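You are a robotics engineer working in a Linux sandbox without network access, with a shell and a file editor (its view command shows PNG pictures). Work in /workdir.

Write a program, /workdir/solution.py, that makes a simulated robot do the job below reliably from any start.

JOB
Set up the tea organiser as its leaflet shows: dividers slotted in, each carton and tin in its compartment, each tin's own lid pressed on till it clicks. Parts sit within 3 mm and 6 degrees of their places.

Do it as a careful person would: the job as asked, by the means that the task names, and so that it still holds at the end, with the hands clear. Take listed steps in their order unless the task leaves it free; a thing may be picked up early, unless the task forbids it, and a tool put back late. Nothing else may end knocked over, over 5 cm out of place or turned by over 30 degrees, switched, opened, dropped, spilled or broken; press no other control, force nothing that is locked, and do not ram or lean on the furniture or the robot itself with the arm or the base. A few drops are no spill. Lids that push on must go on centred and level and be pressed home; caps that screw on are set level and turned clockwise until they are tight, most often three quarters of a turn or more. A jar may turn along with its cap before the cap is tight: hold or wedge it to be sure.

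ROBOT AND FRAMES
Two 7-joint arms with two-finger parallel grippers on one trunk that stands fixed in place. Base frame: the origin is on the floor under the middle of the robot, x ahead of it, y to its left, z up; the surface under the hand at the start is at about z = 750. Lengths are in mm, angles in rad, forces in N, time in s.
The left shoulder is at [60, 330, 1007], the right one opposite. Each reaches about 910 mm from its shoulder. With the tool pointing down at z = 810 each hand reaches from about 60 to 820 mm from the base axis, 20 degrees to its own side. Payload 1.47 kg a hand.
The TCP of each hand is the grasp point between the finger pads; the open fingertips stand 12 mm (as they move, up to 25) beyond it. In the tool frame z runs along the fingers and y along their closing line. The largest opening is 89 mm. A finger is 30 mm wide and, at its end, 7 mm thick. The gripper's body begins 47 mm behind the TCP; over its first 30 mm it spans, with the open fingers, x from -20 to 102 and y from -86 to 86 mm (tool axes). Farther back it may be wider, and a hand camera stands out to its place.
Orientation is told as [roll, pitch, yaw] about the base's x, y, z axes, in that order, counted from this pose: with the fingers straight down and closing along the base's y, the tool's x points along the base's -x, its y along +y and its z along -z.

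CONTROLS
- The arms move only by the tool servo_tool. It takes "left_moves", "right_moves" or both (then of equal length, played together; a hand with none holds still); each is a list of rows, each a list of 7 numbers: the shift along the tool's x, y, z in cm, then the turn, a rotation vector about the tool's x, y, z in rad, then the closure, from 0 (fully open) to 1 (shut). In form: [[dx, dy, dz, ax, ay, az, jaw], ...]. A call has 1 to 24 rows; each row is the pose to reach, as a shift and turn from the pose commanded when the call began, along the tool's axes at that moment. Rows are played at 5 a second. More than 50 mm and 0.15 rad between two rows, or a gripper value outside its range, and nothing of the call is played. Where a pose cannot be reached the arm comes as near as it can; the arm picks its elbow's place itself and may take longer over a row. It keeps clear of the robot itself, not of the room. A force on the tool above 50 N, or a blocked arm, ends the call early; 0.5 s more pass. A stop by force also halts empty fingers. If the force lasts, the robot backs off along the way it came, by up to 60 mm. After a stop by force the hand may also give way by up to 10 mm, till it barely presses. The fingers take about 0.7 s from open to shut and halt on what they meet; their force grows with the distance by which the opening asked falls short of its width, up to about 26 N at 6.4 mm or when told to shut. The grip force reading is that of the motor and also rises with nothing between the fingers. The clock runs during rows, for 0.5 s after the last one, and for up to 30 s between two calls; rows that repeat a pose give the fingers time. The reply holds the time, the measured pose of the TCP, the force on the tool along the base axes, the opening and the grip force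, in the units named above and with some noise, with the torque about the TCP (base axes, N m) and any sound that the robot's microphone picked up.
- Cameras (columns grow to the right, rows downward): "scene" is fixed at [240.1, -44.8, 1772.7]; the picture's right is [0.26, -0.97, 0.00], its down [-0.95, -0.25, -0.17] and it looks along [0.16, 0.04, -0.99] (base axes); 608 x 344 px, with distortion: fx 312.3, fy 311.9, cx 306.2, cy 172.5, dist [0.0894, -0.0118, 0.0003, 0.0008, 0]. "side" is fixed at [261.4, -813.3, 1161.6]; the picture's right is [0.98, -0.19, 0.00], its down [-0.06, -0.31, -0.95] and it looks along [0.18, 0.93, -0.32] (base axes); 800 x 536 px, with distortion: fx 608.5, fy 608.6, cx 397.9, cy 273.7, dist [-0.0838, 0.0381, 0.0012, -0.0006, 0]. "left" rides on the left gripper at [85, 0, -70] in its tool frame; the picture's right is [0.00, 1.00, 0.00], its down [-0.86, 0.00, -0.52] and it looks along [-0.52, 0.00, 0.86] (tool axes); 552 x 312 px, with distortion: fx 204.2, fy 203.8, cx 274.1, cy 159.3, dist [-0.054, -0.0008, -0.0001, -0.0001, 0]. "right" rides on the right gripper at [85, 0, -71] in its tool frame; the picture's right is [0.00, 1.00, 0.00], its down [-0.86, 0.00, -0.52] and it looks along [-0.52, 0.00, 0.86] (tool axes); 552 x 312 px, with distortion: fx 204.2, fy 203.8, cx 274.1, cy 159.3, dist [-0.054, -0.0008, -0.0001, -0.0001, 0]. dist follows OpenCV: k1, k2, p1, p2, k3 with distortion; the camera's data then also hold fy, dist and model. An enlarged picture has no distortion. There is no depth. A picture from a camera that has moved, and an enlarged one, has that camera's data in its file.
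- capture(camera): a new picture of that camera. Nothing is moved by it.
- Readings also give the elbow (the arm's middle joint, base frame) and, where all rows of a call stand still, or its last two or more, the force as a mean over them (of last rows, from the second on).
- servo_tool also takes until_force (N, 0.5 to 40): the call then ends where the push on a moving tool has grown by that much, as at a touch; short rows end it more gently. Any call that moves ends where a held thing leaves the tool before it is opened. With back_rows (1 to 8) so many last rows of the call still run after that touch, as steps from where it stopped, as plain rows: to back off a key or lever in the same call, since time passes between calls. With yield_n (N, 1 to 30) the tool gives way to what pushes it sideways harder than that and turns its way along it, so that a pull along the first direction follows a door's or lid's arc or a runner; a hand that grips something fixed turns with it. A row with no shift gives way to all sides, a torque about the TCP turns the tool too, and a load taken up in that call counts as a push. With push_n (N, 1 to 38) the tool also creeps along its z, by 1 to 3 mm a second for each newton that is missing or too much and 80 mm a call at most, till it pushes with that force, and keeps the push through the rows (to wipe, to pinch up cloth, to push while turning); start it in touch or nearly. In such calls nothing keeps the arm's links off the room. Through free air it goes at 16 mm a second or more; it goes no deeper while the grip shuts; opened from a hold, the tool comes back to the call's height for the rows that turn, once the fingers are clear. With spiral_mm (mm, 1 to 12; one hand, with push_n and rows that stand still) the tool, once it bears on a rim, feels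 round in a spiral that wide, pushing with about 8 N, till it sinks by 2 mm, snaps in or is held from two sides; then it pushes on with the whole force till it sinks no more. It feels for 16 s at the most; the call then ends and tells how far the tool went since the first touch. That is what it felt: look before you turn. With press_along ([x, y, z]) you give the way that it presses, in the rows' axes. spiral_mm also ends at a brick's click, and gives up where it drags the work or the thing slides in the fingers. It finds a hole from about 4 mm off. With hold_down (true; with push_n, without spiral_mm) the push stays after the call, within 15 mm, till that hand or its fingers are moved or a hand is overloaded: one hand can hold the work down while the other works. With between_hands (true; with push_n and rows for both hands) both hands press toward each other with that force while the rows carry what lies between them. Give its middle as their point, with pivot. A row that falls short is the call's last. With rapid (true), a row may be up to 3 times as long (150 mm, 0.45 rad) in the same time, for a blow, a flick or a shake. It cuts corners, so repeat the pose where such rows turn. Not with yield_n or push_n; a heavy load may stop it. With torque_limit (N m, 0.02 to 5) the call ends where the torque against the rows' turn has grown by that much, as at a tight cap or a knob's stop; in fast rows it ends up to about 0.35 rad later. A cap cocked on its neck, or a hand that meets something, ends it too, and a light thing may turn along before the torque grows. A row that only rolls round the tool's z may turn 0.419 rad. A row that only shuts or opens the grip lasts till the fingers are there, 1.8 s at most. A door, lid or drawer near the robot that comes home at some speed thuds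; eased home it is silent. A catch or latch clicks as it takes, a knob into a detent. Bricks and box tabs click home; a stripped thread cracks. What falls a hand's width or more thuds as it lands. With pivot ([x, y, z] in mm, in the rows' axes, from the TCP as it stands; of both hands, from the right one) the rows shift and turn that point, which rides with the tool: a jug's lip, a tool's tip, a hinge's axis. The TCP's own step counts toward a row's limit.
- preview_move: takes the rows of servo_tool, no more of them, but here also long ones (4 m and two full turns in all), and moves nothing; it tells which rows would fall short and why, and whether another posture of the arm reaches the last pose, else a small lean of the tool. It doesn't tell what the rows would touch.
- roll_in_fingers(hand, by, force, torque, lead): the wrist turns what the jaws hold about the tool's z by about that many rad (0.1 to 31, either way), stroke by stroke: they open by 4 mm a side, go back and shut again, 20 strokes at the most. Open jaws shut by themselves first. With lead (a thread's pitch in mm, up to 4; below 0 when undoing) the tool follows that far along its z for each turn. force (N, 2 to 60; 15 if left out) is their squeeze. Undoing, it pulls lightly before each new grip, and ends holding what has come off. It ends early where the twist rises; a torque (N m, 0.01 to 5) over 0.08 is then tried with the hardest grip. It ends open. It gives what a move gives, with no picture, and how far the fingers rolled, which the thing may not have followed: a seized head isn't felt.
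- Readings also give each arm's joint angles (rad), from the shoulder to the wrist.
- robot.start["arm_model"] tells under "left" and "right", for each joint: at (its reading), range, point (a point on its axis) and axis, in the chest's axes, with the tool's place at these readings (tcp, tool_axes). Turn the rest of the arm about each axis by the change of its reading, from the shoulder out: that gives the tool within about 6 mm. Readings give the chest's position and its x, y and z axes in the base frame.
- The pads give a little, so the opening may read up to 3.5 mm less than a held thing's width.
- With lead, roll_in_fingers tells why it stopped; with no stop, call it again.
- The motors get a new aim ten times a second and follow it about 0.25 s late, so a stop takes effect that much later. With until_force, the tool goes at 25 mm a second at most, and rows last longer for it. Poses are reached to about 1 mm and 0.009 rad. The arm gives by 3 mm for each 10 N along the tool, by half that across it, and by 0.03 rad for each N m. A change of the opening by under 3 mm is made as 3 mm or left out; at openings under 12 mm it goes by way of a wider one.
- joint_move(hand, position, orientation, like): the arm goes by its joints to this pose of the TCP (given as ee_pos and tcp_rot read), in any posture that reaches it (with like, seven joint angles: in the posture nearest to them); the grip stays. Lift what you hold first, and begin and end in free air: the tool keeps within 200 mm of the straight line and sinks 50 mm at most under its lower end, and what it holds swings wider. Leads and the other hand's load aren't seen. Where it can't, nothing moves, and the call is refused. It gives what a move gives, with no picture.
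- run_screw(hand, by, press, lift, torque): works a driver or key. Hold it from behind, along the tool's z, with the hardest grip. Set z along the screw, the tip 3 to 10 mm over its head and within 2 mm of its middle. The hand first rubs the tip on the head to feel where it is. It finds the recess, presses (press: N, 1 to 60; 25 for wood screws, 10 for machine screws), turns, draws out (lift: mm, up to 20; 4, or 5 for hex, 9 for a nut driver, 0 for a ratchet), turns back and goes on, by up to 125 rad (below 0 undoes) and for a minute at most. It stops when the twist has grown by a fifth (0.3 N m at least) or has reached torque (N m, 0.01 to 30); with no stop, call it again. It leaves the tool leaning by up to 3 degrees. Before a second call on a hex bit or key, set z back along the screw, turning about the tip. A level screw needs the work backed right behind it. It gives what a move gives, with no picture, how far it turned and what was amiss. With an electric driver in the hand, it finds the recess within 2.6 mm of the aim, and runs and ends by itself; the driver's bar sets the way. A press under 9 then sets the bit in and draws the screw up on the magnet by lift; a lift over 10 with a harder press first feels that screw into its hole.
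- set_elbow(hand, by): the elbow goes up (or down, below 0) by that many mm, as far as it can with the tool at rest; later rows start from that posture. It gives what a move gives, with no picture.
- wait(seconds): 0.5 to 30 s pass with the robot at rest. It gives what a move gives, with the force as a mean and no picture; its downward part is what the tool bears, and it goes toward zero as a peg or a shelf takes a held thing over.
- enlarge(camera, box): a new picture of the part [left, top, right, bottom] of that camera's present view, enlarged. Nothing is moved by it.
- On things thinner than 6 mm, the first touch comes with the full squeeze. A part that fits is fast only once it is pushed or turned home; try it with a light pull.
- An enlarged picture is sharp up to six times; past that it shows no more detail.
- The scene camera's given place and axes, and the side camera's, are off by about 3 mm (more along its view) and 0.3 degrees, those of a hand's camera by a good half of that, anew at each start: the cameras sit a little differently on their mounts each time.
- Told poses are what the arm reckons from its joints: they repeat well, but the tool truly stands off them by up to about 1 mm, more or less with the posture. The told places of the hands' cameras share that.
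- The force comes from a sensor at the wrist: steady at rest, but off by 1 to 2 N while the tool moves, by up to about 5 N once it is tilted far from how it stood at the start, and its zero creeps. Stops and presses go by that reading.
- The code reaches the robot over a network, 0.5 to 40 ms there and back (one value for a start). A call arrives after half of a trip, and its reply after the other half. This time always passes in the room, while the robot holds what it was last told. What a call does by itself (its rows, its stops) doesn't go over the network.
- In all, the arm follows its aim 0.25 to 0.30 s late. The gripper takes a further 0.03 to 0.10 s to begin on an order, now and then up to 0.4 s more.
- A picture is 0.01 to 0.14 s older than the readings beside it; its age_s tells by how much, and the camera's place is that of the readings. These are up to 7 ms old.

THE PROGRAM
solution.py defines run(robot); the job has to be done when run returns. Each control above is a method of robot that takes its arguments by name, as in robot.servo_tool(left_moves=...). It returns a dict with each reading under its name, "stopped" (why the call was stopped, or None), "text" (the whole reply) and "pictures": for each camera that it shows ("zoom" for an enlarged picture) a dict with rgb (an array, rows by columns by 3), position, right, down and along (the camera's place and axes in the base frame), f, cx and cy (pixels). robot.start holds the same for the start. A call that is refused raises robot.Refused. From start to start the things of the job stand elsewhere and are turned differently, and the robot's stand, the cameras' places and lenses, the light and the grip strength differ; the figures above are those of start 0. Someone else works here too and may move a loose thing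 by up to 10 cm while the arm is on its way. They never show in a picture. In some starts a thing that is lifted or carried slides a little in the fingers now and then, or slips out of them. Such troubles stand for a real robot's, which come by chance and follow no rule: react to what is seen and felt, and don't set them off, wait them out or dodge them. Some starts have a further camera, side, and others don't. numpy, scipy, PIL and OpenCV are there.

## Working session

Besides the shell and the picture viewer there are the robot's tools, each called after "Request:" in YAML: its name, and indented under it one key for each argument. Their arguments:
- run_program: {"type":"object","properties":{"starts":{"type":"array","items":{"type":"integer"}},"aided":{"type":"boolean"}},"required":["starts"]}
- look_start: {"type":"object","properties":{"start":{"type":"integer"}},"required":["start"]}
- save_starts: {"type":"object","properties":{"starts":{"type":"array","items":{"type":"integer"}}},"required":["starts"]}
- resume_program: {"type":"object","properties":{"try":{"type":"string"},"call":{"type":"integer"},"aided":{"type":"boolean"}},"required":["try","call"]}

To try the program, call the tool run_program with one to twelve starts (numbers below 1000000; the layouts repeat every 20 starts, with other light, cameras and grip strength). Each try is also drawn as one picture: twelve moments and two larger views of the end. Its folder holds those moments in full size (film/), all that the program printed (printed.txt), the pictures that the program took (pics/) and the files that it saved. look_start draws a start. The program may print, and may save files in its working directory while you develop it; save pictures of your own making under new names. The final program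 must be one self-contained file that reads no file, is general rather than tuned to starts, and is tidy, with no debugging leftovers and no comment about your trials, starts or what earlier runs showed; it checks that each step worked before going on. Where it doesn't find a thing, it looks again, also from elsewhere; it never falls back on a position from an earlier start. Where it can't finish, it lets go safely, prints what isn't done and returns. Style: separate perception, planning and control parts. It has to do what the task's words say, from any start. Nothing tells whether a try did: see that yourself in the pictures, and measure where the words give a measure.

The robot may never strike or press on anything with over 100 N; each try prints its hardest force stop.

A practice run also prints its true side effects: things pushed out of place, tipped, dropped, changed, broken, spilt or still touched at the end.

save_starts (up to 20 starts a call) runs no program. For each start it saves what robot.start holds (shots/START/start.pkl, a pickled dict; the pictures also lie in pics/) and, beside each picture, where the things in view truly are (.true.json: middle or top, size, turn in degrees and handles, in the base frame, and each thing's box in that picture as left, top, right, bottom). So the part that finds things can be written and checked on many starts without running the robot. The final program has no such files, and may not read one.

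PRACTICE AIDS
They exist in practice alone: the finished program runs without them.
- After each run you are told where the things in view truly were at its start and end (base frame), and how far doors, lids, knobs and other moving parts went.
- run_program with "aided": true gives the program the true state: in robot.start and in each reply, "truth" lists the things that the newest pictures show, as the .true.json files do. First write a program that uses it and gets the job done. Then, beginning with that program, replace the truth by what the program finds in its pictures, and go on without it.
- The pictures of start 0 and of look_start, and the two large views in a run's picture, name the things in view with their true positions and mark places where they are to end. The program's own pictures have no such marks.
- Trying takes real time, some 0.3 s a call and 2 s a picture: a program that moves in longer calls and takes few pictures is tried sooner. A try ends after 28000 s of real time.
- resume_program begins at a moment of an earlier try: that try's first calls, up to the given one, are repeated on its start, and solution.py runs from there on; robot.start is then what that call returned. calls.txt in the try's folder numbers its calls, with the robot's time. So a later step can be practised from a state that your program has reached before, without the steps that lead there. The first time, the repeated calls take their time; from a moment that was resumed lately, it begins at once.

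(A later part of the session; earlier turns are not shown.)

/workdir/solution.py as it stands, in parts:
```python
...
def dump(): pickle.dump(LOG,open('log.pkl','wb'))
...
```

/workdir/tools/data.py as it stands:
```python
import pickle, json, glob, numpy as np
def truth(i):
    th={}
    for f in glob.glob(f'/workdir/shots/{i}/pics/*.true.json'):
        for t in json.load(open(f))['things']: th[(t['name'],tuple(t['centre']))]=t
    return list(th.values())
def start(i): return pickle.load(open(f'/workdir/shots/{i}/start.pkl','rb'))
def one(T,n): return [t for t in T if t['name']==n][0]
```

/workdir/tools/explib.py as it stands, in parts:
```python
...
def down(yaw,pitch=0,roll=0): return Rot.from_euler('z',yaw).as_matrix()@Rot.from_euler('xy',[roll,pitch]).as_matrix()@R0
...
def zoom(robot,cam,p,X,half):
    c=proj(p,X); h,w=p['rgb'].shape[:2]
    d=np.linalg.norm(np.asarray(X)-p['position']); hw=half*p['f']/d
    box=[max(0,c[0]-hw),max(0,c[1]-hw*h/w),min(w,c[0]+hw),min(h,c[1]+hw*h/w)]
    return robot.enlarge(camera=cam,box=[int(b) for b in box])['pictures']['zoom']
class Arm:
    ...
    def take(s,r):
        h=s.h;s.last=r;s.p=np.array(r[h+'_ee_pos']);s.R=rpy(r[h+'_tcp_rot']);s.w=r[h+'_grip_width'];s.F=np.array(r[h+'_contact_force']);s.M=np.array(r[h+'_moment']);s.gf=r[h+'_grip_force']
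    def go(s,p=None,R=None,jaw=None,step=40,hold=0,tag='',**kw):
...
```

View /tmp/v/m.png

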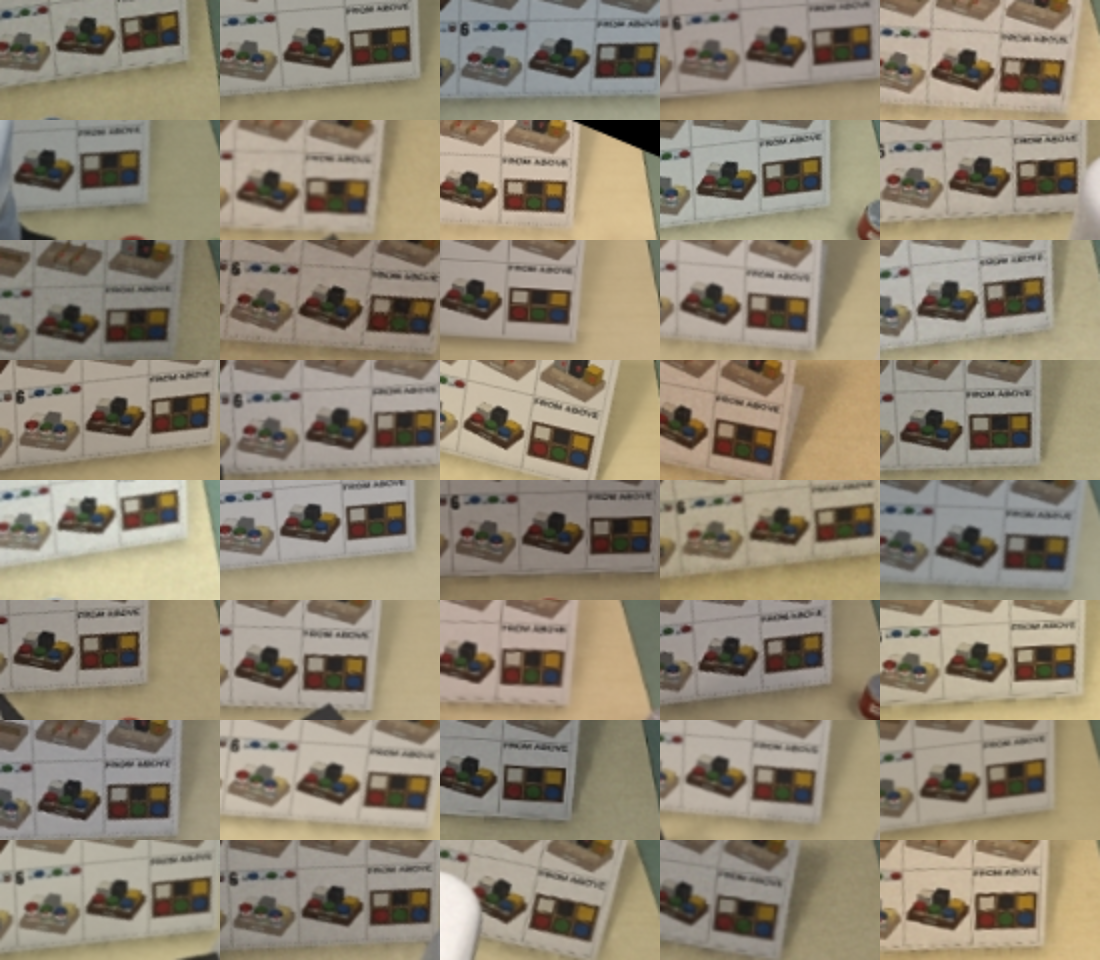

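```bash
mkdir -p /workdir/src; cd /workdir/src; cat > a_geometry.py <<'E'
"""Sets up the tea organiser as its leaflet shows.

Order of work: long divider, short dividers, cartons, tins, lids.  Lengths are in mm, angles in
rad, forces in N.  The file has these parts: geometry, models, perception, planning, control, job.
"""
from dataclasses import dataclass, field

import cv2
import numpy as np
from scipy import ndimage
from scipy.spatial.transform import Rotation

# ======================================================================================
# Geometry
# ======================================================================================

UP = np.array([0.0, 0.0, 1.0])


def turn(rotvec):
    return Rotation.from_rotvec(rotvec).as_matrix()


def wrap(angle, period=2 * np.pi):
    return (angle + period / 2) % period - period / 2


class Pose:
    """A rigid frame: origin p and axes R (as columns)."""

    def __init__(self, p=(0, 0, 0), R=np.eye(3)):
        self.p, self.R = np.array(p, float), np.array(R, float)

    @staticmethod
    def level(x, y, z, yaw=0.0):
        return Pose((x, y, z), turn(UP * yaw))

    def __matmul__(self, other):
        if isinstance(other, Pose):
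            return Pose(self.p + self.R @ other.p, self.R @ other.R)
        return np.asarray(other, float) @ self.R.T + self.p

    def inverse(self):
        return Pose(-self.R.T @ self.p, self.R.T)

    def shifted(self, by):
        return Pose(self.p + by, self.R)

    def at_height(self, z):
        return Pose((*self.p[:2], z), self.R)

    def nudged(self, twist):
        """Shifted and turned along its own axes."""
        return self @ Pose(twist[:3], turn(twist[3:]))

    def twist_to(self, other):
        step = self.inverse() @ other
        return np.r_[step.p, Rotation.from_matrix(step.R).as_rotvec()]

    @property
    def yaw(self):
        return np.arctan2(-self.R[0, 1], self.R[1, 1])

    @property
    def tilt(self):
        return np.arccos(min(1.0, abs(self.R[2, 2])))


class Solid:
    """A convex body, the meet of the half spaces normal . x < offset."""

    def __init__(self, normals, offsets):
        self.normals, self.offsets = np.array(normals, float), np.array(offsets, float)

    @staticmethod
    def box(low, high):
        return Solid(np.vstack([np.eye(3), -np.eye(3)]), np.r_[high, np.negative(low)])

    @staticmethod
    def cylinder(radius, bottom, top):
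        return Solid(np.vstack([circle(1, 0, 32), UP, -UP]), np.r_[[radius] * 32, top, -bottom])

    def placed(self, pose, margin=0.0):
        normals = self.normals @ pose.R.T
        return Solid(normals, self.offsets + normals @ pose.p + margin)

    def distance(self, points):
        return (points @ self.normals.T - self.offsets).max(axis=-1)

    def hides(self, eye, points):
        """Whether the sight lines from the eye to the points pass through the body."""
        start = self.normals @ eye - self.offsets
        rate = points @ self.normals.T - self.offsets - start
        crossing = -start / np.where(rate == 0, 1e-9, rate)
        enter = np.where(rate < 0, crossing, 0).max(axis=-1)
        leave = np.where(rate >= 0, crossing, 1).min(axis=-1)
        return enter < leave


def circle(radius, z, count):
    angles = np.arange(count) * 2 * np.pi / count
    return np.c_[radius * np.cos(angles), radius * np.sin(angles), np.full(count, z)]


def line_edge(a, b, spacing=5.0):
    """Samples of a straight edge, as rows of point and tangent, keeping off its two ends."""
    a, b = np.array(a, float), np.array(b, float)
    length = np.linalg.norm(b - a)
    count = max(1, int(length / spacing))
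    points = a + np.outer((np.arange(count) + 0.5) / count, b - a)
    return np.c_[points, np.tile((b - a) / length, (count, 1))]


def loop_edge(corners, spacing=5.0):
    pairs = zip(corners, np.roll(corners, -1, axis=0))
    return np.vstack([line_edge(a, b, spacing) for a, b in pairs])


def rectangle(half_x, half_y, z):
    return np.array([(half_x, half_y, z), (-half_x, half_y, z),
                     (-half_x, -half_y, z), (half_x, -half_y, z)], float)


def circle_edge(radius, z, count=48):
    return np.c_[circle(radius, z, count), np.cross(UP, circle(1, 0, count))]


def box_edges(half_x, half_y, height, spacing=5.0):
    foot, top = rectangle(half_x, half_y, 0), rectangle(half_x, half_y, height)
    uprights = [line_edge(a, b, spacing) for a, b in zip(foot, top)]
    return np.vstack([loop_edge(foot, spacing), loop_edge(top, spacing), *uprights])


def grid(*axes):
    return np.stack(np.meshgrid(*axes, indexing='ij'), axis=-1)
E
cat > /tmp/meas.py <<'E'
import sys,json; sys.path.insert(0,'/workdir/src')
from a_geometry import *
def load(n):
    p=json.load(open(f'/workdir/runs/005_start0/pics/{n}_zoom.json'));p['rgb']=cv2.imread(f'/workdir/runs/005_start0/pics/{n}_zoom.png');return p
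def ortho(p,c,z,half,res,yaw=0):
    a=np.arange(-half,half,res);g=grid(a,a);X=Pose.level(c[0],c[1],z,yaw)@np.dstack([g[...,1],-g[...,0],0*g[...,0]])
    d=X-p['position'];w=d@p['along'];u=p['cx']+p['f']*(d@p['right'])/w;v=p['cy']+p['f']*(d@p['down'])/w
    im=cv2.remap(p['rgb'],u.astype('f4'),v.astype('f4'),cv2.INTER_CUBIC);im=np.clip(im*1.4,0,255).astype('u1')
    for t in np.arange(-half,half+1,half/5):
        k=int((t+half)/res);cv2.line(im,(k,0),(k,8),(255,255,255));cv2.line(im,(0,k),(8,k),(255,255,255))
    return im
a=np.radians(-98);g=Pose.level(472,-23,0,a)@[-98,0,0]
cv2.imwrite('/tmp/v/m.png',np.hstack([ortho(load('021'),g,792,10,.04,a),ortho(load('037'),(636,-85),760,31.25,.125),ortho(load('032'),(396,-194),816,31.25,.125)]))
E
python3 /tmp/meas.py
```

```text
(no output)
```

View /tmp/v/m.png

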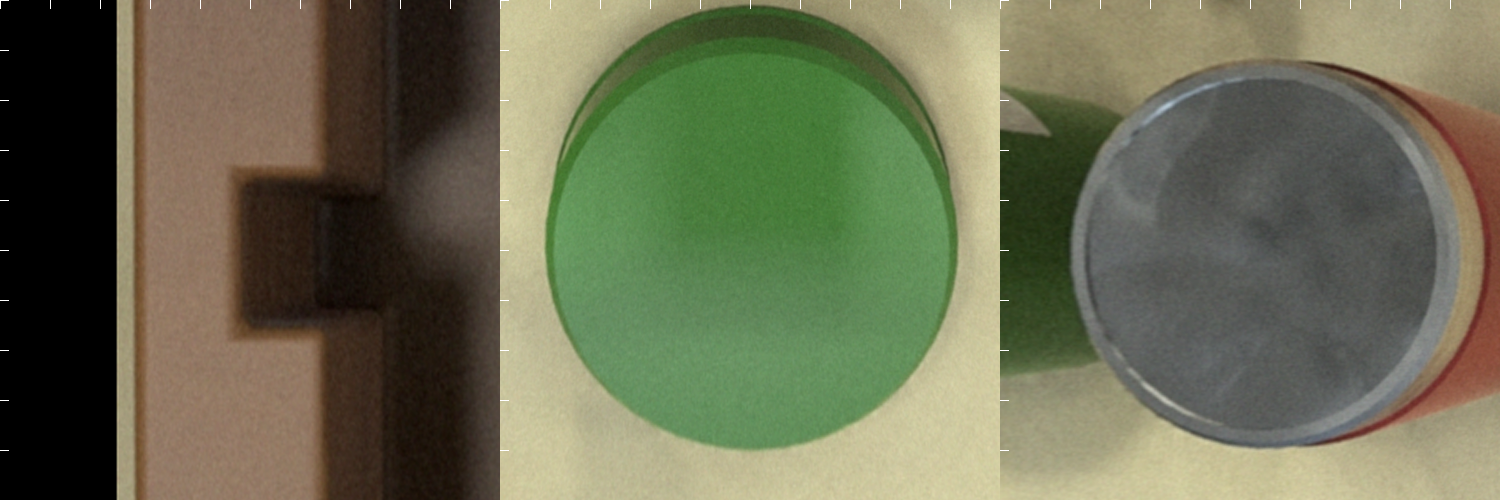

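```bash
cd /workdir/src; cat > b_models.py <<'E'
from a_geometry import *
# ======================================================================================
# Models: the kit, the leaflet's plan and the hand
# ======================================================================================

TABLE = 750.0
FLOOR, RIM = 6.0, 42.0        # heights of the organiser's floor and rim
PITCH = 65.0                  # from one compartment to the next
STAND_FLOOR, STAND_PITCH = 4.0, 35.0
LID_SEAT = 58.0               # height of a closed lid's lower edge on its tin


@dataclass(eq=False)
class Shape:
    """A part's form.  Its origin is the middle of its underside, z is up, -y is its front."""
    kind: str
    size: tuple
    solids: list
    edges: np.ndarray
    symmetry: float           # the least turn that leaves the form as it was; 0 if it is round
    barrel: tuple = None      # radius, bottom and top of a round wall

    def outline(self, eye):
        """The edges that a picture taken from the eye (in the part's frame) can show."""
        if self.barrel is None:
            return self.edges
        radius, bottom, top = self.barrel
        spread = np.arccos(radius / max(np.hypot(*eye[:2]), radius))
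        sides = []
        for angle in np.arctan2(eye[1], eye[0]) + np.array([-spread, spread]):
            x, y = radius * np.cos(angle), radius * np.sin(angle)
            sides.append(line_edge((x, y, bottom), (x, y, top), 3.0))
        return np.vstack([self.edges, *sides])


def organiser_shape():
    outer, inner, half_groove, depth = np.array([103, 70.5]), np.array([95, 62.5]), 3.1, 3.7
    solids = [Solid.box((*-outer, 0), (*outer, FLOOR))]
    edges = [box_edges(*outer, RIM)]
    for quarter in range(4):
        wall = Pose.level(0, 0, 0, quarter * np.pi / 2)
        face, half = np.roll(inner, quarter)
        solids.append(Solid.box((face, -half - 8, 0), (face + 8, half + 8, RIM)).placed(wall))
        grooves = [-PITCH / 2, PITCH / 2] if quarter % 2 else [0.0]
        stops = [-half, *(g + side * half_groove for g in grooves for side in (-1, 1)), half]
        lines = [((face, a, RIM), (face, b, RIM)) for a, b in zip(stops[::2], stops[1::2])]
        for y in stops[1:-1]:
            lines += [((face, y, RIM), (face + depth, y, RIM)), ((face, y, 18), (face, y, RIM))]
        edges += [line_edge(wall @ a, wall @ b) for a, b in lines]
    return Shape('organiser', (*2 * outer, RIM), solids, np.vstack(edges), np.pi)


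def block_shape(kind, length, width, height, spacing):
    solid = Solid.box((-length / 2, -width / 2, 0), (length / 2, width / 2, height))
    edges = box_edges(length / 2, width / 2, height, spacing)
    return Shape(kind, (length, width, height), [solid], edges, np.pi / (2 if length == width else 1))


def divider_shape(length):
    shape = block_shape('divider', length, 5.0, 36.0, 4.0)
    ends = [line_edge((x, -1.8, 36), (x, 1.8, 36), 0.7) for x in (-length / 2, length / 2)]
    shape.edges = np.vstack([shape.edges, *ends])
    return shape


def tin_shape():
    solids = [Solid.cylinder(26.0, 0, 58.0), Solid.cylinder(24.4, 58.0, 66.0)]
    edges = np.vstack([circle_edge(26.0, 0), circle_edge(26.0, 58.0), circle_edge(24.4, 65.5)])
    return Shape('tin', (52.0, 52.0, 66.0), solids, edges, 0.0, (26.0, 0, 58.0))


def lid_shape():
    edges = np.vstack([circle_edge(27.0, 0), circle_edge(26.0, 9.0)])
    return Shape('lid', (55.0, 55.0, 10.0), [Solid.cylinder(26.0, 0, 9.0)], edges, 0.0)


@dataclass(eq=False)
class Part:
    name: str
    shape: Shape
    colour: str
    place: Pose = None        # where the leaflet puts it, in the organiser's frame
    pose: Pose = None         # where it was last seen, in the base frame
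    done: bool = False

    def solids(self, margin=0.0):
        return [solid.placed(self.pose, margin) for solid in self.shape.solids]


def leaflet_steps():
    """The leaflet's steps, each a list of parts.  The tins' row is the one by the name plate."""
    def cell(column, row, z=FLOOR):
        return Pose.level(column * PITCH, row * PITCH / 2, z)

    cartons = (('sweetener', 'yellow', 68.0, 1), ('sugar', 'white', 88.0, -1),
               ('stirrer', 'black', 112.0, 0))
    teas = (('green', 0), ('red', -1), ('blue', 1))
    return [
        [Part('long divider', divider_shape(196.0), 'pine', cell(0, 0))],
        [Part(f'{name} short divider', divider_shape(131.0), 'pine',
              Pose.level(side * PITCH / 2, 0, FLOOR, np.pi / 2))
         for name, side in (('left', -1), ('right', 1))],
        [Part(f'{name} carton', block_shape('carton', 52.0, 52.0, height, 4.0), colour, cell(column, 1))
         for name, colour, height, column in cartons],
        [Part(f'{colour} tin', tin_shape(), colour, cell(column, -1)) for colour, column in teas],
        [Part(f'{colour} lid', lid_shape(), colour, cell(column, -1, FLOOR + LID_SEAT))
         for colour, column in teas],
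    ]


FULL_OPENING = 89.0
POINTING_DOWN = np.diag([-1.0, 1.0, -1.0])


def tool_pose(x, y, z, yaw):
    """The tool pointing down.  At yaw 0 its camera is on the robot's side."""
    return Pose((x, y, z), turn(UP * yaw) @ POINTING_DOWN)


def fingertip(opening):
    """How far the fingertips stand beyond the TCP: the fingers swing on 55 mm links."""
    return np.sqrt(55.0 ** 2 - (opening / 2 - 9.0) ** 2) - 29.5


def hand_boxes(opening):
    """The hand's bulk as boxes (low and high corner) in the tool frame."""
    pad, tip = opening / 2, fingertip(opening)
    boxes = [((-22, -55, -77), (22, 55, -47)), ((-38, -58, -150), (38, 58, -77)),
             ((64, -16, -105), (106, 16, -71)), ((38, -8, -135), (75, 8, -90))]
    finger = [((-15.5, pad, tip - 40), (15.5, pad + 7, tip)),
              ((-8, pad, tip - 40), (8, pad + 11, tip - 14)),
              ((-15, pad - 8, tip - 52), (15, pad + 22, tip - 40)),
              ((-15, 0, -80), (15, pad + 42, tip - 52))]
    for (x0, y0, z0), (x1, y1, z1) in finger:
        boxes += [((x0, y0, z0), (x1, y1, z1)), ((x0, -y1, z0), (x1, -y0, z1))]
    return np.array(boxes, float)
E
cat > c_perception.py <<'E'
from b_models import *
# ======================================================================================
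# Perception
# ======================================================================================

WORK_AREA = np.array([(170.0, -440.0), (820.0, 420.0)])
STANDING = np.array([30, 30, 1.0, 0.002, 0.002, 0.5])     # how far a fit may stray from its guess
TABLE_TINT = np.array([0.09, -0.26])                      # log of red/green and blue/green


def ramp(value, low, high):
    return np.clip((value - low) / (high - low), 0, 1)


def colour_match(colour, tone):
    """From 0 to 1, how well tones (redness, blueness, lightness against the table's) fit a colour."""
    red, blue, light = np.moveaxis(tone, -1, 0)
    neutral = ramp(np.hypot(red + 0.06, blue - 0.24), 0.22, 0.14)
    rules = {
        'red': lambda: ramp(red, 0.3, 0.42) * ramp(blue, -0.3, -0.2),
        'green': lambda: ramp(red, -0.15, -0.25) * ramp(blue, -0.02, -0.12),
        'blue': lambda: ramp(blue, 0.34, 0.42) * ramp(red, -0.1, -0.17),
        'yellow': lambda: ramp(blue, -0.35, -0.5) * ramp(abs(red - 0.12), 0.22, 0.14),
        'white': lambda: ramp(np.hypot(red + 0.05, blue - 0.2), 0.2, 0.13) * ramp(light, -0.8, -0.5),
        'black': lambda: neutral * ramp(light, -0.4, -0.55),
        'neutral': lambda: neutral,
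        'walnut': lambda: ramp(red, 0.1, 0.16) * ramp(light, 0.0, -0.15) * ramp(blue, -0.5, -0.35),
        'pine': lambda: ramp(red, 0.02, 0.06) * ramp(blue, -0.5, -0.35),
        'table': lambda: ramp(np.hypot(red, blue * 0.7), 0.11, 0.07) * ramp(light, -0.9, -0.7),
        'mat': lambda: ramp(np.hypot(red + 0.3, blue - 0.1), 0.14, 0.09) * ramp(light, -0.9, -0.7),
    }
    return rules[colour]()


class View:
    """One picture with its camera.  Blockers are bodies in front of the scene, such as the hand."""

    def __init__(self, picture, correction=np.zeros(6), blockers=(), table_tone=None):
        axes = np.column_stack([picture['right'], picture['down'], picture['along']])
        self.told = Pose(picture['position'], Rotation.from_matrix(axes).as_matrix())
        self.camera = self.told.nudged(correction)
        self.focal = np.array([picture['f'], picture.get('fy', picture['f'])])
        self.centre = np.array([picture['cx'], picture['cy']])
        self.radial = np.asarray(picture.get('dist', (0.0, 0.0)))[:2]
        self.rgb = np.asarray(picture['rgb'], np.float32)
        self.size = np.array(self.rgb.shape[1::-1])
        self.blockers = list(blockers)
        self.table_tone = table_tone
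        self._cache = {}

    def project(self, points, camera=None):
        camera = camera or self.camera
        local = (points - camera.p) @ camera.R
        flat = local[..., :2] / np.maximum(local[..., 2:], 1e-3)
        r2 = np.minimum((flat ** 2).sum(axis=-1, keepdims=True), 4.0)
        return self.centre + self.focal * flat * (1 + self.radial[0] * r2 + self.radial[1] * r2 ** 2)

    def pixels_per_mm(self, point):
        return self.focal[0] / max(30.0, (point - self.camera.p) @ self.camera.R[:, 2])

    def contains(self, pixels, margin=2):
        return ((pixels >= margin) & (pixels <= self.size - 1 - margin)).all(axis=-1)

    def sees(self, points, solids=()):
        seen = self.contains(self.project(points), 4)
        for solid in (*self.blockers, *solids):
            seen[seen] = ~solid.hides(self.camera.p, points[seen])
        return seen

    @staticmethod
    def sample(image, pixels):
        table = pixels.reshape(len(pixels), -1, 2).astype(np.float32)
        values = cv2.remap(image, table, None, cv2.INTER_LINEAR, borderMode=cv2.BORDER_REPLICATE)
        return values.reshape(pixels.shape[:-1] + image.shape[2:])

    def cached(self, key, make):
        if key not in self._cache:
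            self._cache[key] = make()
        return self._cache[key]

    def raw_tone(self):
        red, green, blue = np.log(cv2.GaussianBlur(self.rgb, (0, 0), 0.8) + 2).transpose(2, 0, 1)
        return np.dstack([red - green, blue - green, np.maximum(np.maximum(red, blue), green)])

    def measure_table_tone(self):
        """The commonest table-like tone of the work area, which takes out the camera's cast."""
        spots = grid(np.arange(280, 680, 6.0), np.arange(-230, 280, 6.0), [TABLE]).reshape(-1, 3)
        tones = self.sample(self.raw_tone(), self.project(spots[self.sees(spots)]))
        tones = tones[tones[:, 2] > np.percentile(tones[:, 2], 45)]
        tint = TABLE_TINT
        for radius in (0.16, 0.1, 0.06, 0.05):
            gaps = np.linalg.norm(tones[:, :2] - tint, axis=1)
            near = tones[gaps <= max(radius, gaps.min())]
            tint = np.median(near[:, :2], axis=0)
        return np.array([*tint, np.median(near[:, 2]) - max(tint[0], 0)], np.float32)

    def mask(self, colour):
        tone = self.cached('tone', lambda: self.raw_tone() - self.table_tone)
        return self.cached(colour, lambda: colour_match(colour, tone).astype(np.float32))

    def silhouette(self, solids):
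        """Which pixels the solids cover."""
        coarse = grid(np.arange(0, self.size[1] + 3, 3.0), np.arange(0, self.size[0] + 3, 3.0))
        bent = flat = (coarse[..., ::-1] - self.centre) / self.focal
        for _ in range(5):
            r2 = (flat ** 2).sum(axis=-1, keepdims=True)
            flat = bent / (1 + self.radial[0] * r2 + self.radial[1] * r2 ** 2)
        far = self.camera @ (2000 * np.dstack([flat, np.ones(flat.shape[:2])]))
        covered = np.zeros(far.shape[:2], bool)
        for solid in solids:
            covered |= solid.hides(self.camera.p, far)
        return cv2.resize(covered.astype(np.float32), None, fx=3, fy=3, interpolation=cv2.INTER_NEAREST)

    def clear(self, pixels):
        """Whether the pixels show the scene, being in the picture and not behind a blocker."""
        blocked = self.cached('blocked', lambda: self.silhouette(self.blockers))
        return self.contains(pixels) & (self.sample(blocked, pixels) < 0.5)

    def edge_field(self, blur):
        """The direction of edges as a doubled angle, about equally strong for all clear edges."""
        def make():
            smooth = np.log(cv2.GaussianBlur(self.rgb, (0, 0), max(0.7, 0.6 * blur)) + 20)
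            dy, dx = np.gradient(smooth, axis=(0, 1))
            xx, yy, xy = (dx * dx).sum(axis=2), (dy * dy).sum(axis=2), (dx * dy).sum(axis=2)
            floor = (0.07 / max(1.0, 0.6 * blur)) ** 2
            return cv2.GaussianBlur(np.dstack([xx - yy, 2 * xy]) / (xx + yy + floor)[..., None],
                                    (0, 0), 0.6 * blur)
        return self.cached(('edges', blur), make)


# ---- Fitting a shape's edges to pictures ---------------------------------------------

@dataclass
class Fit:
    pose: Pose
    support: float            # the share of the edges in sight that the pictures bear out
    count: int                # how many edge samples were in sight


def visible_edges(view, shape, pose, solids):
    """The shape's edge samples in sight (own frame), their pixels and their normals in the picture."""
    edges = shape.outline(pose.inverse() @ view.camera.p)
    own = [solid.placed(pose, -0.25) for solid in shape.solids]
    edges = edges[view.sees(pose @ edges[:, :3], [*own, *solids])]
    pixels = view.project(pose @ edges[:, :3])
    run = view.project(pose @ (edges[:, :3] + 0.5 * edges[:, 3:])) - pixels
    run /= np.linalg.norm(run, axis=1, keepdims=True) + 1e-9
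    return edges[:, :3], pixels, np.c_[-run[:, 1], run[:, 0]]


def nearest_edges(view, pixels, normals, reach):
    """The offset along each normal to the likeliest edge within reach, and that edge's strength."""
    steps = np.arange(-np.ceil(reach) - 2, np.ceil(reach) + 2.1, 0.5)
    runs = np.c_[normals[:, 1], -normals[:, 0]]
    taps = (pixels[:, None, None] + normals[:, None, None] * steps[:, None, None]
            + runs[:, None, None] * np.arange(-2, 2.1)[:, None])
    profile = view.sample(view.rgb, taps).mean(axis=2)
    slope = 2 * ndimage.gaussian_filter1d(profile, 1.3, axis=1, order=1, mode='nearest')
    slope = np.linalg.norm(slope, axis=2)
    strength = slope / (profile.mean(axis=2) + 30)
    peaks = (slope == ndimage.maximum_filter1d(slope, 3, axis=1)) & (abs(steps) <= reach + 0.25)
    merit = np.sqrt(strength) * peaks * np.exp(-0.5 * (steps / reach) ** 2)
    rows, best = np.arange(len(pixels)), np.clip(merit.argmax(axis=1), 1, len(steps) - 2)
    before, at, after = (slope[rows, best + k] for k in (-1, 0, 1))
    fraction = np.clip(0.5 * (before - after) / np.minimum(before - 2 * at + after, -1e-6), -1, 1)
    return steps[best] + 0.5 * fraction, (strength * peaks)[rows, best]


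def edge_equations(view, shape, pose, solids, reach_mm):
    """Weighted linear equations for twists of the part and of the camera, and which edges agree."""
    points, pixels, normals = visible_edges(view, shape, pose, solids)
    if len(points) == 0:
        return np.zeros((0, 12)), np.zeros(0), np.zeros(0, bool)
    scale = view.pixels_per_mm(pose.p + UP * shape.size[2] / 2)
    reach = max(1.5, reach_mm * scale)
    offsets, strength = nearest_edges(view, pixels, normals, reach)
    columns = []
    for k, twist in enumerate(np.tile(np.diag([0.01] * 3 + [1e-4] * 3), (2, 1))):
        moved = (view.project(pose.nudged(twist) @ points) if k < 6
                 else view.project(pose @ points, view.camera.nudged(twist)))
        columns.append(((moved - pixels) * normals).sum(axis=1) / twist.max())
    weights = np.sqrt(ramp(strength, 0.015, 0.08) / (1 + (offsets / (0.35 * reach)) ** 2))
    agreeing = (strength > 0.025) & (abs(offsets) < max(1.0, 0.5 * scale))
    return np.column_stack(columns) * weights[:, None], offsets * weights, agreeing


def refine(shape, guess, views, solids=(), freedom=STANDING, reaches=(2.5, 1.5, 1.0, 0.6, 0.6)):
    """Moves the guess until the shape's edges lie on the pictures' edges."""
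    pose = guess
    for reach in reaches:
        found = [edge_equations(view, shape, pose, solids, reach) for view in views]
        slopes, offsets, agreeing = (np.concatenate(column) for column in zip(*found))
        system = np.vstack([slopes[:, :6], np.diag(1 / freedom)])
        wanted = np.r_[offsets, -guess.twist_to(pose) / freedom]
        pose = pose.nudged(np.linalg.lstsq(system, wanted, rcond=None)[0])
    return Fit(pose, agreeing.mean() if len(agreeing) else 0.0, len(agreeing))


def best_of(shape, poses, shifts, views, solids, step):
    """Of the poses, each tried at every shift, the one whose edges best meet those in the pictures."""
    best_score, best = -np.inf, poses[0]
    for pose in poses:
        scores, count = np.zeros(len(shifts)), 20
        for view in views:
            points, _, normals = visible_edges(view, shape, pose, solids)
            if len(points) == 0:
                continue
            blur = 2.0 ** np.round(np.log2(np.clip(0.7 * step * view.pixels_per_mm(pose.p), 1, 8)))
            doubled = np.c_[normals[:, 0] ** 2 - normals[:, 1] ** 2, 2 * normals.prod(axis=1)]
            pixels = view.project(pose @ points + shifts[:, None])
            scores += (view.sample(view.edge_field(blur), pixels) * doubled).sum(axis=(1, 2))
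            count += len(points)
        if scores.max() / count > best_score:
            best_score, best = scores.max() / count, pose.shifted(shifts[scores.argmax()])
    return best


def locate(shape, guess, views, solids=(), reach=8.0, swing=0.05, freedom=STANDING):
    """Finds a part that stands within reach (mm) and swing (rad) of the guess."""
    step = max(1.5, reach / 6)
    span = np.arange(-np.ceil(reach / step), np.ceil(reach / step) + 0.5) * step
    turns = int(np.ceil(swing * shape.size[0] / 2 / step)) if shape.symmetry else 0
    poses = [Pose(guess.p, turn(UP * angle) @ guess.R)
             for angle in np.linspace(-swing, swing, 2 * turns + 1) * bool(turns)]
    start = best_of(shape, poses, grid(span, span, [0.0]).reshape(-1, 3), views, solids, step)
    return refine(shape, start, views, solids, freedom)


def calibrate(shape, pose, views, solids):
    """The error of a hand camera's told mounting, from views of one part with the wrist turned."""
    freedom = np.array([30, 30, 0.05, 0.002, 0.002, 0.5, 1.0, 1.0, 1.5, 0.002, 0.002, 0.002])
    guess, correction = pose, np.zeros(6)
    sightings = [locate(shape, pose, [view], solids).pose for view in views]
    for reach in (1.5, 1.0, 1.0, 0.6, 0.6):
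        system = [np.diag(1 / freedom)]
        wanted = [-np.r_[guess.twist_to(pose), correction] / freedom]
        for view, seen in zip(views, sightings or [pose] * len(views)):
            slopes, offsets, _ = edge_equations(view, shape, seen, solids, reach)
            system.append(slopes)
            wanted.append(offsets + slopes[:, :6] @ pose.twist_to(seen))
        step = np.linalg.lstsq(np.vstack(system), np.concatenate(wanted), rcond=None)[0]
        pose, correction, sightings = pose.nudged(step[:6]), correction + step[6:], None
        for view in views:
            view.camera = view.told.nudged(correction)
    return correction, refine(shape, pose, views, solids, reaches=(0.6,))


# ---- Searching the table ---------------------------------------------------------------

def plan_view(views, image_of, xs, ys, z):
    """What the views show, on average, at a level plane; and whether any of them shows it."""
    spots = grid(xs, ys, [z])[:, :, 0]
    total, count = np.zeros(spots.shape[:2]), np.zeros(spots.shape[:2])
    for view in views:
        pixels = view.project(spots)
        clear = view.clear(pixels)
        total += view.sample(image_of(view), pixels) * clear
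        count += clear
    return (total / np.maximum(count, 1)).astype(np.float32), count > 0


def footprint_kernel(shape, yaw, cell):
    """A filter that answers to the shape's footprint with a clear margin around it."""
    half = np.array(shape.size[:2]) / 2
    span = np.arange(-(np.hypot(*half) + 14) // cell, (np.hypot(*half) + 14) // cell + 2)
    span = (span - span.mean()) * cell
    local = grid(span, span) @ turn(UP * yaw)[:2, :2]
    outside = (abs(local) - half).max(axis=2) if shape.symmetry else np.linalg.norm(local, axis=2) - half[0]
    core, margin = outside < -2, (outside > 3) & (outside < 14)
    return (core / core.sum() - margin / margin.sum()).astype(np.float32)


def proposals(shape, colour, views, area, count, base=TABLE):
    """The likeliest poses of a part in the area: where its colour fills its form at every height."""
    cell = 4.0
    reach = np.hypot(*shape.size[:2]) / 2 + 14
    xs, ys = (np.arange(low - reach, high + reach, cell) for low, high in area.T)

    def surface(view):
        if shape.kind == 'tin':
            return view.cached(('tin', colour), lambda: np.maximum(view.mask(colour), view.mask('neutral')))
        return view.mask(colour)

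    levels = base + shape.size[2] * np.array([0.1, 0.5, 0.95])
    filled = np.min([plan_view(views, surface, xs, ys, z)[0] for z in levels], axis=0)
    yaws = np.arange(0, shape.symmetry, 12 / shape.size[0]) if shape.symmetry else [0.0]
    scores = np.array([cv2.filter2D(filled, -1, footprint_kernel(shape, yaw, cell)) for yaw in yaws])
    score = scores.max(axis=0)
    if shape.kind == 'tin':
        wall = plan_view(views, lambda view: view.mask(colour), xs, ys, levels[0])[0]
        score *= ramp(ndimage.uniform_filter(wall, 11), 0.0, 0.25)
    spots = grid(xs, ys)
    score *= ((spots >= area[0]) & (spots <= area[1])).all(axis=2)
    poses = []
    while len(poses) < count and score.max() > 0.1:
        i, j = np.unravel_index(score.argmax(), score.shape)
        poses.append(Pose.level(xs[i], ys[j], base, yaws[scores[:, i, j].argmax()]))
        score[np.linalg.norm(spots - spots[i, j], axis=2) < 28] = 0
    return poses


def colour_share(shape, colour, pose, views, solids=()):
    """The share of the part's surface in sight that has its colour (of a tin: its wall's)."""
    length, width, height = shape.size
    if shape.kind == 'tin':
        points = np.vstack([circle(26.0, z, 24) for z in (6, 14, 52)])
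    else:
        inset = np.linspace(-0.3, 0.3, 5)
        points = grid(inset * length, inset * width, [height]).reshape(-1, 3)
    own = [solid.placed(pose, -0.25) for solid in shape.solids]
    values = [np.zeros(1)]
    for view in views:
        seen = (pose @ points)[view.sees(pose @ points, [*own, *solids])]
        if len(seen):
            values.append(view.sample(view.mask(colour), view.project(seen)))
    return np.concatenate(values).mean()


def search(shape, colour, views, area, solids=(), tries=3):
    """The best fit of a part anywhere in the area, or None."""
    fits = []
    for guess in proposals(shape, colour, views, area, tries):
        fit = locate(shape, guess, views, solids, reach=14.0, swing=24 / shape.size[0])
        share = colour_share(shape, colour, fit.pose, views, solids)
        fits.append((fit.support * min(1.0, share / 0.5), fit))
    merit, fit = max(fits, key=lambda item: item[0], default=(0.0, None))
    return fit if merit > 0.0 else None
E
cat > /workdir/tools/t_search.py <<'E'
import sys,time; sys.path[:0]=['/workdir/src','/workdir/tools']
from c_perception import *
from data import *
np.set_printoptions(precision=2,suppress=True,linewidth=200)
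def views_of(s):
    V=[]
    for c in ('scene','left','right'):
        bl=[]
        if c!='scene':
            T=Pose(s[c+'_ee_pos'],Rotation.from_euler('xyz',s[c+'_tcp_rot']).as_matrix()@POINTING_DOWN)
            bl=[Solid.box(*b).placed(T,1) for k,b in enumerate(hand_boxes(89)) if k not in (2,3)]
        v=View(s['pictures'][c],blockers=bl);v.table_tone=v.measure_table_tone();V.append(v)
    return V
if __name__=='__main__':
  parts=[Part('tea organiser',organiser_shape(),'walnut'),Part('stand',block_shape('stand',160,96,15,5),'black')]+sum(leaflet_steps()[2:],[])
  for i in map(int,sys.argv[1:]):
    s=start(i);T=truth(i);V=views_of(s);t0=time.time();out=[]
    for p in parts:
        n=p.name.replace(' tin',' tea tin').replace(' lid',' tin lid')
        if n=='stand':
            t=dict(sorted([t for t in T if t['name']=='short divider'],key=lambda t:t['centre'][0])[-1])
        else: t=one(T,n)
        f=search(p.shape,p.colour,V,WORK_AREA)
        if f is None: out.append(n[:7]+':NONE');continue
        e=np.linalg.norm(f.pose.p[:2]-t['centre'][:2]);a=np.degrees(wrap(f.pose.yaw-np.radians(t['yaw']),p.shape.symmetry)) if p.shape.symmetry else 0
        out.append(('%.1f/%.2f'%(e,f.support)) if e<6 and abs(a)<6 else '[%s %.0f %.0f %.2f]'%(n,e,a,f.support))
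    print(i,'%.0fs'%(time.time()-t0),*out,flush=True)
E
cd /workdir; export OMP_NUM_THREADS=1; (python3 tools/t_search.py $(seq 0 9) > /tmp/o1 & python3 tools/t_search.py $(seq 10 19) >/tmp/o2; wait); cat /tmp/o1 /tmp/o2
```

```text
0 6s 2.2/0.85 2.0/0.89 2.5/0.76 [sugar carton 387 -35 0.77] 3.3/0.82 [green tea tin 334 0 0.41] [red tea tin 379 0 0.41] [blue tea tin 220 0 0.58] 2.9/0.90 3.5/0.83 2.2/0.88
1 6s 4.8/0.76 [stand 7 0 0.64] 4.2/0.64 4.0/0.69 2.8/0.67 [green tea tin 289 0 0.26] [red tea tin 260 0 0.33] 5.2/0.62 [green tin lid 9 0 0.72] [red tin lid 8 0 0.79] [blue tin lid 9 0 0.75]
2 6s 2.0/0.82 2.2/0.72 2.4/0.84 [sugar carton 211 -13 0.40] 1.1/0.92 2.3/0.75 1.4/0.79 1.0/0.78 2.4/0.83 2.2/0.88 2.4/0.84
3 6s 2.5/0.68 2.2/0.68 4.5/0.86 2.2/0.77 2.7/0.67 [green tea tin 349 0 0.30] [red tea tin 190 0 0.38] [blue tea tin 343 0 0.38] 0.8/0.71 1.9/0.74 1.1/0.71
4 5s 1.4/0.88 1.4/0.96 1.2/0.66 2.3/0.87 [stirrer carton 346 3 0.80] [green tea tin 231 0 0.38] 0.9/0.75 [blue tea tin 377 0 0.38] 0.9/0.74 1.9/0.64 1.8/0.84
5 5s 2.3/0.58 2.0/0.88 0.4/0.76 [sugar carton 412 -10 0.58] 2.1/0.68 [green tea tin 342 0 0.34] 2.4/0.51 1.9/0.64 2.6/0.68 2.8/0.65 3.1/0.66
6 5s 2.6/0.67 2.8/0.86 0.5/0.85 1.7/0.81 3.2/0.78 3.3/0.78 [red tea tin 346 0 0.44] 3.7/0.83 2.7/0.60 1.1/0.82 2.5/0.83
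7 5s 3.6/0.82 3.2/0.73 3.9/0.69 [sugar carton 368 -44 0.43] 2.5/0.84 [green tea tin 340 0 0.63] [red tea tin 338 0 0.44] 3.6/0.88 4.3/0.92 2.7/0.82 4.3/0.89
8 4s 2.6/0.72 1.5/0.87 1.3/0.92 [sugar carton 229 2 0.52] [stirrer carton 125 -33 0.71] [green tea tin 250 0 0.45] 4.8/0.72 [blue tea tin 185 0 0.29] 3.2/0.68 3.9/0.79 3.8/0.80
9 4s 2.1/0.63 6.0/0.57 4.0/0.76 [sugar carton 269 -28 0.67] [stirrer carton 7 -2 0.65] [green tea tin 297 0 0.28] [red tea tin 248 0 0.34] [blue tea tin 135 0 0.34] 2.4/0.68 3.4/0.71 2.5/0.67
10 6s 1.0/0.74 2.4/0.69 0.8/0.89 [sugar carton 429 -14 0.61] [stirrer carton 334 40 0.66] [green tea tin 138 0 0.34] [red tea tin 348 0 0.37] [blue tea tin 283 0 0.38] 3.0/0.60 4.1/0.80 3.8/0.75
11 6s 1.1/0.84 4.5/0.87 0.9/0.86 1.0/0.80 2.0/0.74 [green tea tin 310 0 0.36] 2.3/0.74 3.0/0.77 2.3/0.77 4.0/0.93 4.6/0.74
12 7s 0.5/0.88 [stand 14 -0 0.88] 2.2/0.67 1.6/0.77 [stirrer carton 287 -23 0.66] 1.7/0.76 [red tea tin 315 0 0.39] [blue tea tin 315 0 0.43] 1.3/0.83 0.7/0.91 0.3/0.90
13 5s 5.4/0.82 [stand 16 0 0.69] [sweetener carton 6 -0 0.68] [sugar carton 432 36 0.62] 5.5/0.81 [green tea tin 346 0 0.38] [red tea tin 208 0 0.34] [blue tea tin 205 0 0.45] 3.3/0.81 3.7/0.92 4.8/0.91
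14 6s 1.8/0.77 2.1/0.79 3.1/0.87 [sugar carton 299 -28 0.69] [stirrer carton 356 -43 0.62] 1.8/0.72 1.5/0.78 1.5/0.75 1.5/0.69 0.8/0.78 2.9/0.70
15 6s 1.3/0.72 2.2/0.61 2.2/0.61 1.1/0.67 1.4/0.74 [green tea tin 322 0 0.35] 2.5/0.66 [blue tea tin 266 0 0.42] 1.1/0.85 0.7/0.85 0.9/0.89
16 6s 1.8/0.70 [stand 410 73 0.60] 2.9/0.84 3.7/0.71 0.3/0.77 [green tea tin 415 0 0.42] 3.8/0.66 [blue tea tin 377 0 0.37] 2.0/0.75 1.3/0.78 1.7/0.74
17 6s 3.2/0.89 3.8/0.85 4.0/0.74 2.2/0.86 1.1/0.81 3.0/0.80 [red tea tin 247 0 0.42] [blue tea tin 245 0 0.41] 2.8/0.84 3.7/0.89 2.8/0.95
18 6s 2.8/0.60 [stand 9 0 0.71] 4.6/0.70 [sugar carton 394 -2 0.76] [stirrer carton 434 -26 0.69] 1.8/0.63 1.8/0.75 0.8/0.68 0.6/0.76 3.2/0.79 3.3/0.75
19 5s 1.9/0.88 2.3/0.85 1.3/0.64 1.7/0.72 2.1/0.65 1.3/0.74 1.7/0.80 1.4/0.81 1.4/0.71 1.6/0.74 [blue tin lid 7 0 0.82]
```

```bash
cd /workdir/src; cat > e_control.py <<'E'
from d_planning import *
# ======================================================================================
# Control
# ======================================================================================

ROW_SHIFT, ROW_TURN, MAX_ROWS = 42.0, 0.14, 24


class Hand:
    """One arm with its gripper and camera."""

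    def __init__(self, robot, name):
        self.robot, self.name = robot, name
        self.arm = Arm(1 if name == 'left' else -1)
        self.read(robot.start)
        self.aim = self.pose                       # the commanded pose, which the rows count from
        self.opening = min(FULL_OPENING, self.width + 0.3)
        self.correction = np.zeros(6)
        self.start_view = View(robot.start['pictures'][name])
        self.mount = self.pose.inverse() @ self.start_view.told
        self.table_tone = None

    def read(self, reply):
        def value(key):
            return np.array(reply[f'{self.name}_{key}'], float)

        self.reply = reply
        self.pose = Pose(value('ee_pos'), Rotation.from_euler('xyz', value('tcp_rot')).as_matrix()
                         @ POINTING_DOWN)
        self.width, self.joints = float(value('grip_width')), value('joint angles')
        self.force, self.moment = value('contact_force'), value('moment')

    def follow(self, poses, rest=0, step=ROW_SHIFT, **options):
        """Goes through the poses in straight lines.  Returns why it was stopped, or None."""
        waypoints, last = [], self.aim
        for pose in poses:
            twist = last.twist_to(pose)
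            count = int(max(np.linalg.norm(twist[:3]) / step, np.linalg.norm(twist[3:]) / ROW_TURN)) + 1
            waypoints += [last.nudged(twist * k / count) for k in range(1, count + 1)]
            last = pose
        waypoints += [last] * rest
        closure = float(np.clip(1 - self.opening / FULL_OPENING, 0, 1))
        while waypoints:
            batch, waypoints = waypoints[:MAX_ROWS], waypoints[MAX_ROWS:]
            rows = [[*map(float, self.aim.twist_to(pose) * [0.1, 0.1, 0.1, 1, 1, 1]), closure]
                    for pose in batch]
            self.read(self.robot.servo_tool(**{f'{self.name}_moves': rows}, **options))
            if self.reply['stopped']:
                self.aim = self.pose
                return self.reply['stopped']
            self.aim = batch[-1]
        return None

    def set_opening(self, opening):
        self.opening = float(np.clip(opening, 0, FULL_OPENING))
        return self.follow([self.aim], rest=1)

    def swing_to(self, pose):
        """Goes to the pose by the joints, ending with the elbow up."""
        angles = Rotation.from_matrix(pose.R @ POINTING_DOWN).as_euler('xyz')
        self.read(self.robot.joint_move(hand=self.name, position=pose.p.tolist(),
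                                        orientation=angles.tolist(), like=self.arm.posture(pose)))
        self.aim = self.pose

    def look(self, points=None):
        """A picture from the hand's camera; with points, enlarged around them."""
        if points is None:
            picture = self.robot.capture(camera=self.name)['pictures'][self.name]
        else:
            box = frame_around(self.start_view, self.start_view.project(points, self.pose @ self.mount))
            picture = self.robot.enlarge(camera=self.name, box=box)['pictures']['zoom']
        fingers = [Solid.box(*box).placed(self.pose, 1.0) for box in hand_boxes(self.width, camera=False)]
        view = View(picture, self.correction, fingers, self.table_tone)
        view.tool = view.told @ self.mount.inverse()
        return view
E
cat > d_planning.py <<'E'
from c_perception import *
# ======================================================================================
# Planning
# ======================================================================================


class Arm:
    """What an arm can reach with its elbow up and its tool pointing down."""
    SPIN_LIMIT = 2.75

    def __init__(self, side):
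        self.side, self.shoulder = side, np.array([60.0, 330.0 * side])

    def bearing(self, point):
        return np.arctan2(*(point[:2] - self.shoulder)[::-1])

    def spin(self, pose):
        """The angle of the last joint."""
        return wrap(self.side * (pose.yaw - self.bearing(pose.p)) - np.pi)

    def pose_at(self, point, spin):
        return tool_pose(*point, self.bearing(point) + self.side * (spin + np.pi))

    def posture(self, pose):
        return [float(-self.side * self.bearing(pose.p)), 0.0, 0.0, 2.0, 0.0, 1.2, float(self.spin(pose))]

    def route(self, start, goal, height):
        """Up to the height, across while the wrist turns the way that it can, and down."""
        ends = [np.array([*pose.p[:2], max(height, pose.p[2])]) for pose in (start, goal)]
        spins = self.spin(start), self.spin(goal)
        count = int(max(np.linalg.norm(ends[1] - ends[0]) / 40, abs(spins[1] - spins[0]) / 0.13)) + 1
        across = [self.pose_at(point, spin)
                  for point, spin in zip(np.linspace(*ends, count + 1), np.linspace(*spins, count + 1))]
        return [start.at_height(ends[0][2]), *across[1:-1], goal.at_height(ends[1][2]), goal]
E
python3 - <<'E'
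import re
s=open('b_models.py').read()
s=s.replace('''def hand_boxes(opening):''','''def hand_boxes(opening, camera=True):''')
s=s.replace('''    boxes = [((-22, -55, -77), (22, 55, -47)), ((-38, -58, -150), (38, 58, -77)),
             ((64, -16, -105), (106, 16, -71)), ((38, -8, -135), (75, 8, -90))]
''','''    boxes = [((-22, -55, -77), (22, 55, -47)), ((-38, -58, -150), (38, 58, -77))]
    if camera:
        boxes += [((68, -16, -100), (108, 16, -62)), ((38, -8, -135), (75, 8, -90))]
''')
open('b_models.py','w').write(s)
s=open('c_perception.py').read()
s=s.replace('''# ---- Fitting a shape's edges''','''def frame_around(view, pixels):
    """The box of the view's picture to enlarge so that it shows the pixels."""
    low, high = np.maximum(pixels.min(axis=0), 0), np.minimum(pixels.max(axis=0), view.size)
    size = view.size * np.clip(((high - low) / view.size).max(), 1 / 6, 1.0)
    corner = np.clip((low + high - size) / 2, 0, view.size - size)
    return [int(v) for v in (*corner, *(corner + size))]


# ---- Fitting a shape's edges''')
open('c_perception.py','w').write(s)
E
cat > /workdir/tools/build.py <<'E'
import sys,re,glob
# build.py [extra files...]: concatenates src/[a-f]_*.py (+ extras) into solution.py
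out=[]
for f in sorted(glob.glob('/workdir/src/[a-f]_*.py'))+sys.argv[1:]:
    s=re.sub(r'^from [a-f]_\w+ import \*\n','',open(f).read(),flags=re.M)
    out.append(s.strip('\n'))
open('/workdir/solution.py','w').write('\n\n\n'.join(out)+'\n')
E
cat > /workdir/tools/x_collect.py <<'E'
import pickle
np.set_printoptions(precision=3,suppress=True,linewidth=200)
LOG=[]
def keep(tag,v,h=None):
    v.rgb=v.rgb.astype(np.uint8);d=dict(v.__dict__);v.rgb=v.rgb.astype(np.float32)
    d['told']=(v.told.p,v.told.R);d.pop('camera');d['_cache']={};d['blockers']=[(b.normals,b.offsets) for b in v.blockers]
    if 'tool' in d:d['tool']=(v.tool.p,v.tool.R)
    d.update(tag=tag,hand=h and h.name,joints=h and h.joints);LOG.append(d)
def run(robot):
    T=robot.start['truth'];th=lambda n:[t for t in T if t['name']==n][0]
    L,R=Hand(robot,'left'),Hand(robot,'right')
    for h in (L,R): h.swing_to(h.arm.pose_at(np.array([340,470*h.arm.side,1060.]),-2.4))
    sv=View(robot.start['pictures']['scene'])
    pts=grid(*WORK_AREA.T,[TABLE]).reshape(-1,3)*1.0
    pts=grid([210,760],[-360,330],[TABLE+30]).reshape(-1,3)
    keep('scene',View(robot.enlarge(camera='scene',box=frame_around(sv,sv.project(pts)))['pictures']['zoom']))
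    o=np.array(th('tea organiser')['centre']);O=Pose.level(o[0],o[1],TABLE,np.radians(th('tea organiser')['yaw']))
    def go(h,p): 
        r=h.follow(h.arm.route(h.aim,p,900),rest=1)
        if r: print(r)
    for h in (R,L):
        s=h.arm.side
        go(h,tool_pose(275,110*s,1060,0));keep('near',h.look(),h)
        for spin in (-2.35,-0.8,0.8,2.35):
            go(h,h.arm.pose_at(np.array([o[0],o[1],925]),spin));keep('cal',h.look(O@rectangle(106,73,RIM)),h)
        go(h,tool_pose(470,270*s,1060,-s*np.pi/2));keep('side',h.look(),h);print(h.joints)
        if s<0:
            for n,z,spins in (('red tea tin',816,(-2,0,2)),('green tin lid',760,(-2,0,2))):
                c=th(n)['centre']
                for sp in spins:
                    h.follow(h.arm.route(h.aim,h.arm.pose_at(np.array([c[0],c[1],895 if z>800 else 860]),sp),900),rest=1)
                    keep(n,h.look(np.array([c[0],c[1],0])+np.vstack([circle(34,z,8),circle(30,750,8)])),h)
            if 'extra' in EXTRA and abs(o[0]-472)<1:
                go(h,tool_pose(o[0],o[1],900,-1.57));base=h.aim
                for k in range(14):
                    h.follow([Pose(base.p,turn(UP*0.0015*k)@base.R)],rest=1);keep('yaw',h.look(O@rectangle(106,73,RIM)),h);print(k,h.joints,h.pose.p,h.pose.yaw)
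                for k in range(14):
                    h.follow([base.shifted([0.2*k,0,0])],rest=1);keep('x',h.look(O@rectangle(106,73,RIM)),h);print(k,h.joints,h.pose.p,h.pose.yaw)
                sd=View(robot.start['pictures']['side'])
                go(h,tool_pose(400,-300,1100,-1.57-0.26));h.set_opening(52)
                keep('fingers',View(robot.enlarge(camera='side',box=frame_around(sd,sd.project(h.pose@grid([0],[-75,75],[-80,30]).reshape(-1,3))))['pictures']['zoom']),h);LOG[-1]['tool']=(h.pose.p,h.pose.R)
                go(h,tool_pose(400,-300,1100,-3.14-0.26))
                keep('fingers',View(robot.enlarge(camera='side',box=frame_around(sd,sd.project(h.pose@grid([-50,120],[0],[-150,30]).reshape(-1,3))))['pictures']['zoom']),h);LOG[-1]['tool']=(h.pose.p,h.pose.R)
                h.set_opening(89)
                for n,z in (('red tea tin',800),('green tin lid',755)):
                    keep('profile',View(robot.enlarge(camera='side',box=frame_around(sd,sd.project(np.array([[*th(n)['centre'][:2],z]]))))['pictures']['zoom']))
        go(h,h.arm.pose_at(np.array([340,470*s,1060.]),h.arm.spin(h.aim)))
    pickle.dump((LOG,T),open('log.pkl','wb'))
EXTRA='extra'
E
cd /workdir; python3 tools/build.py tools/x_collect.py
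```

```text
(no output)
```

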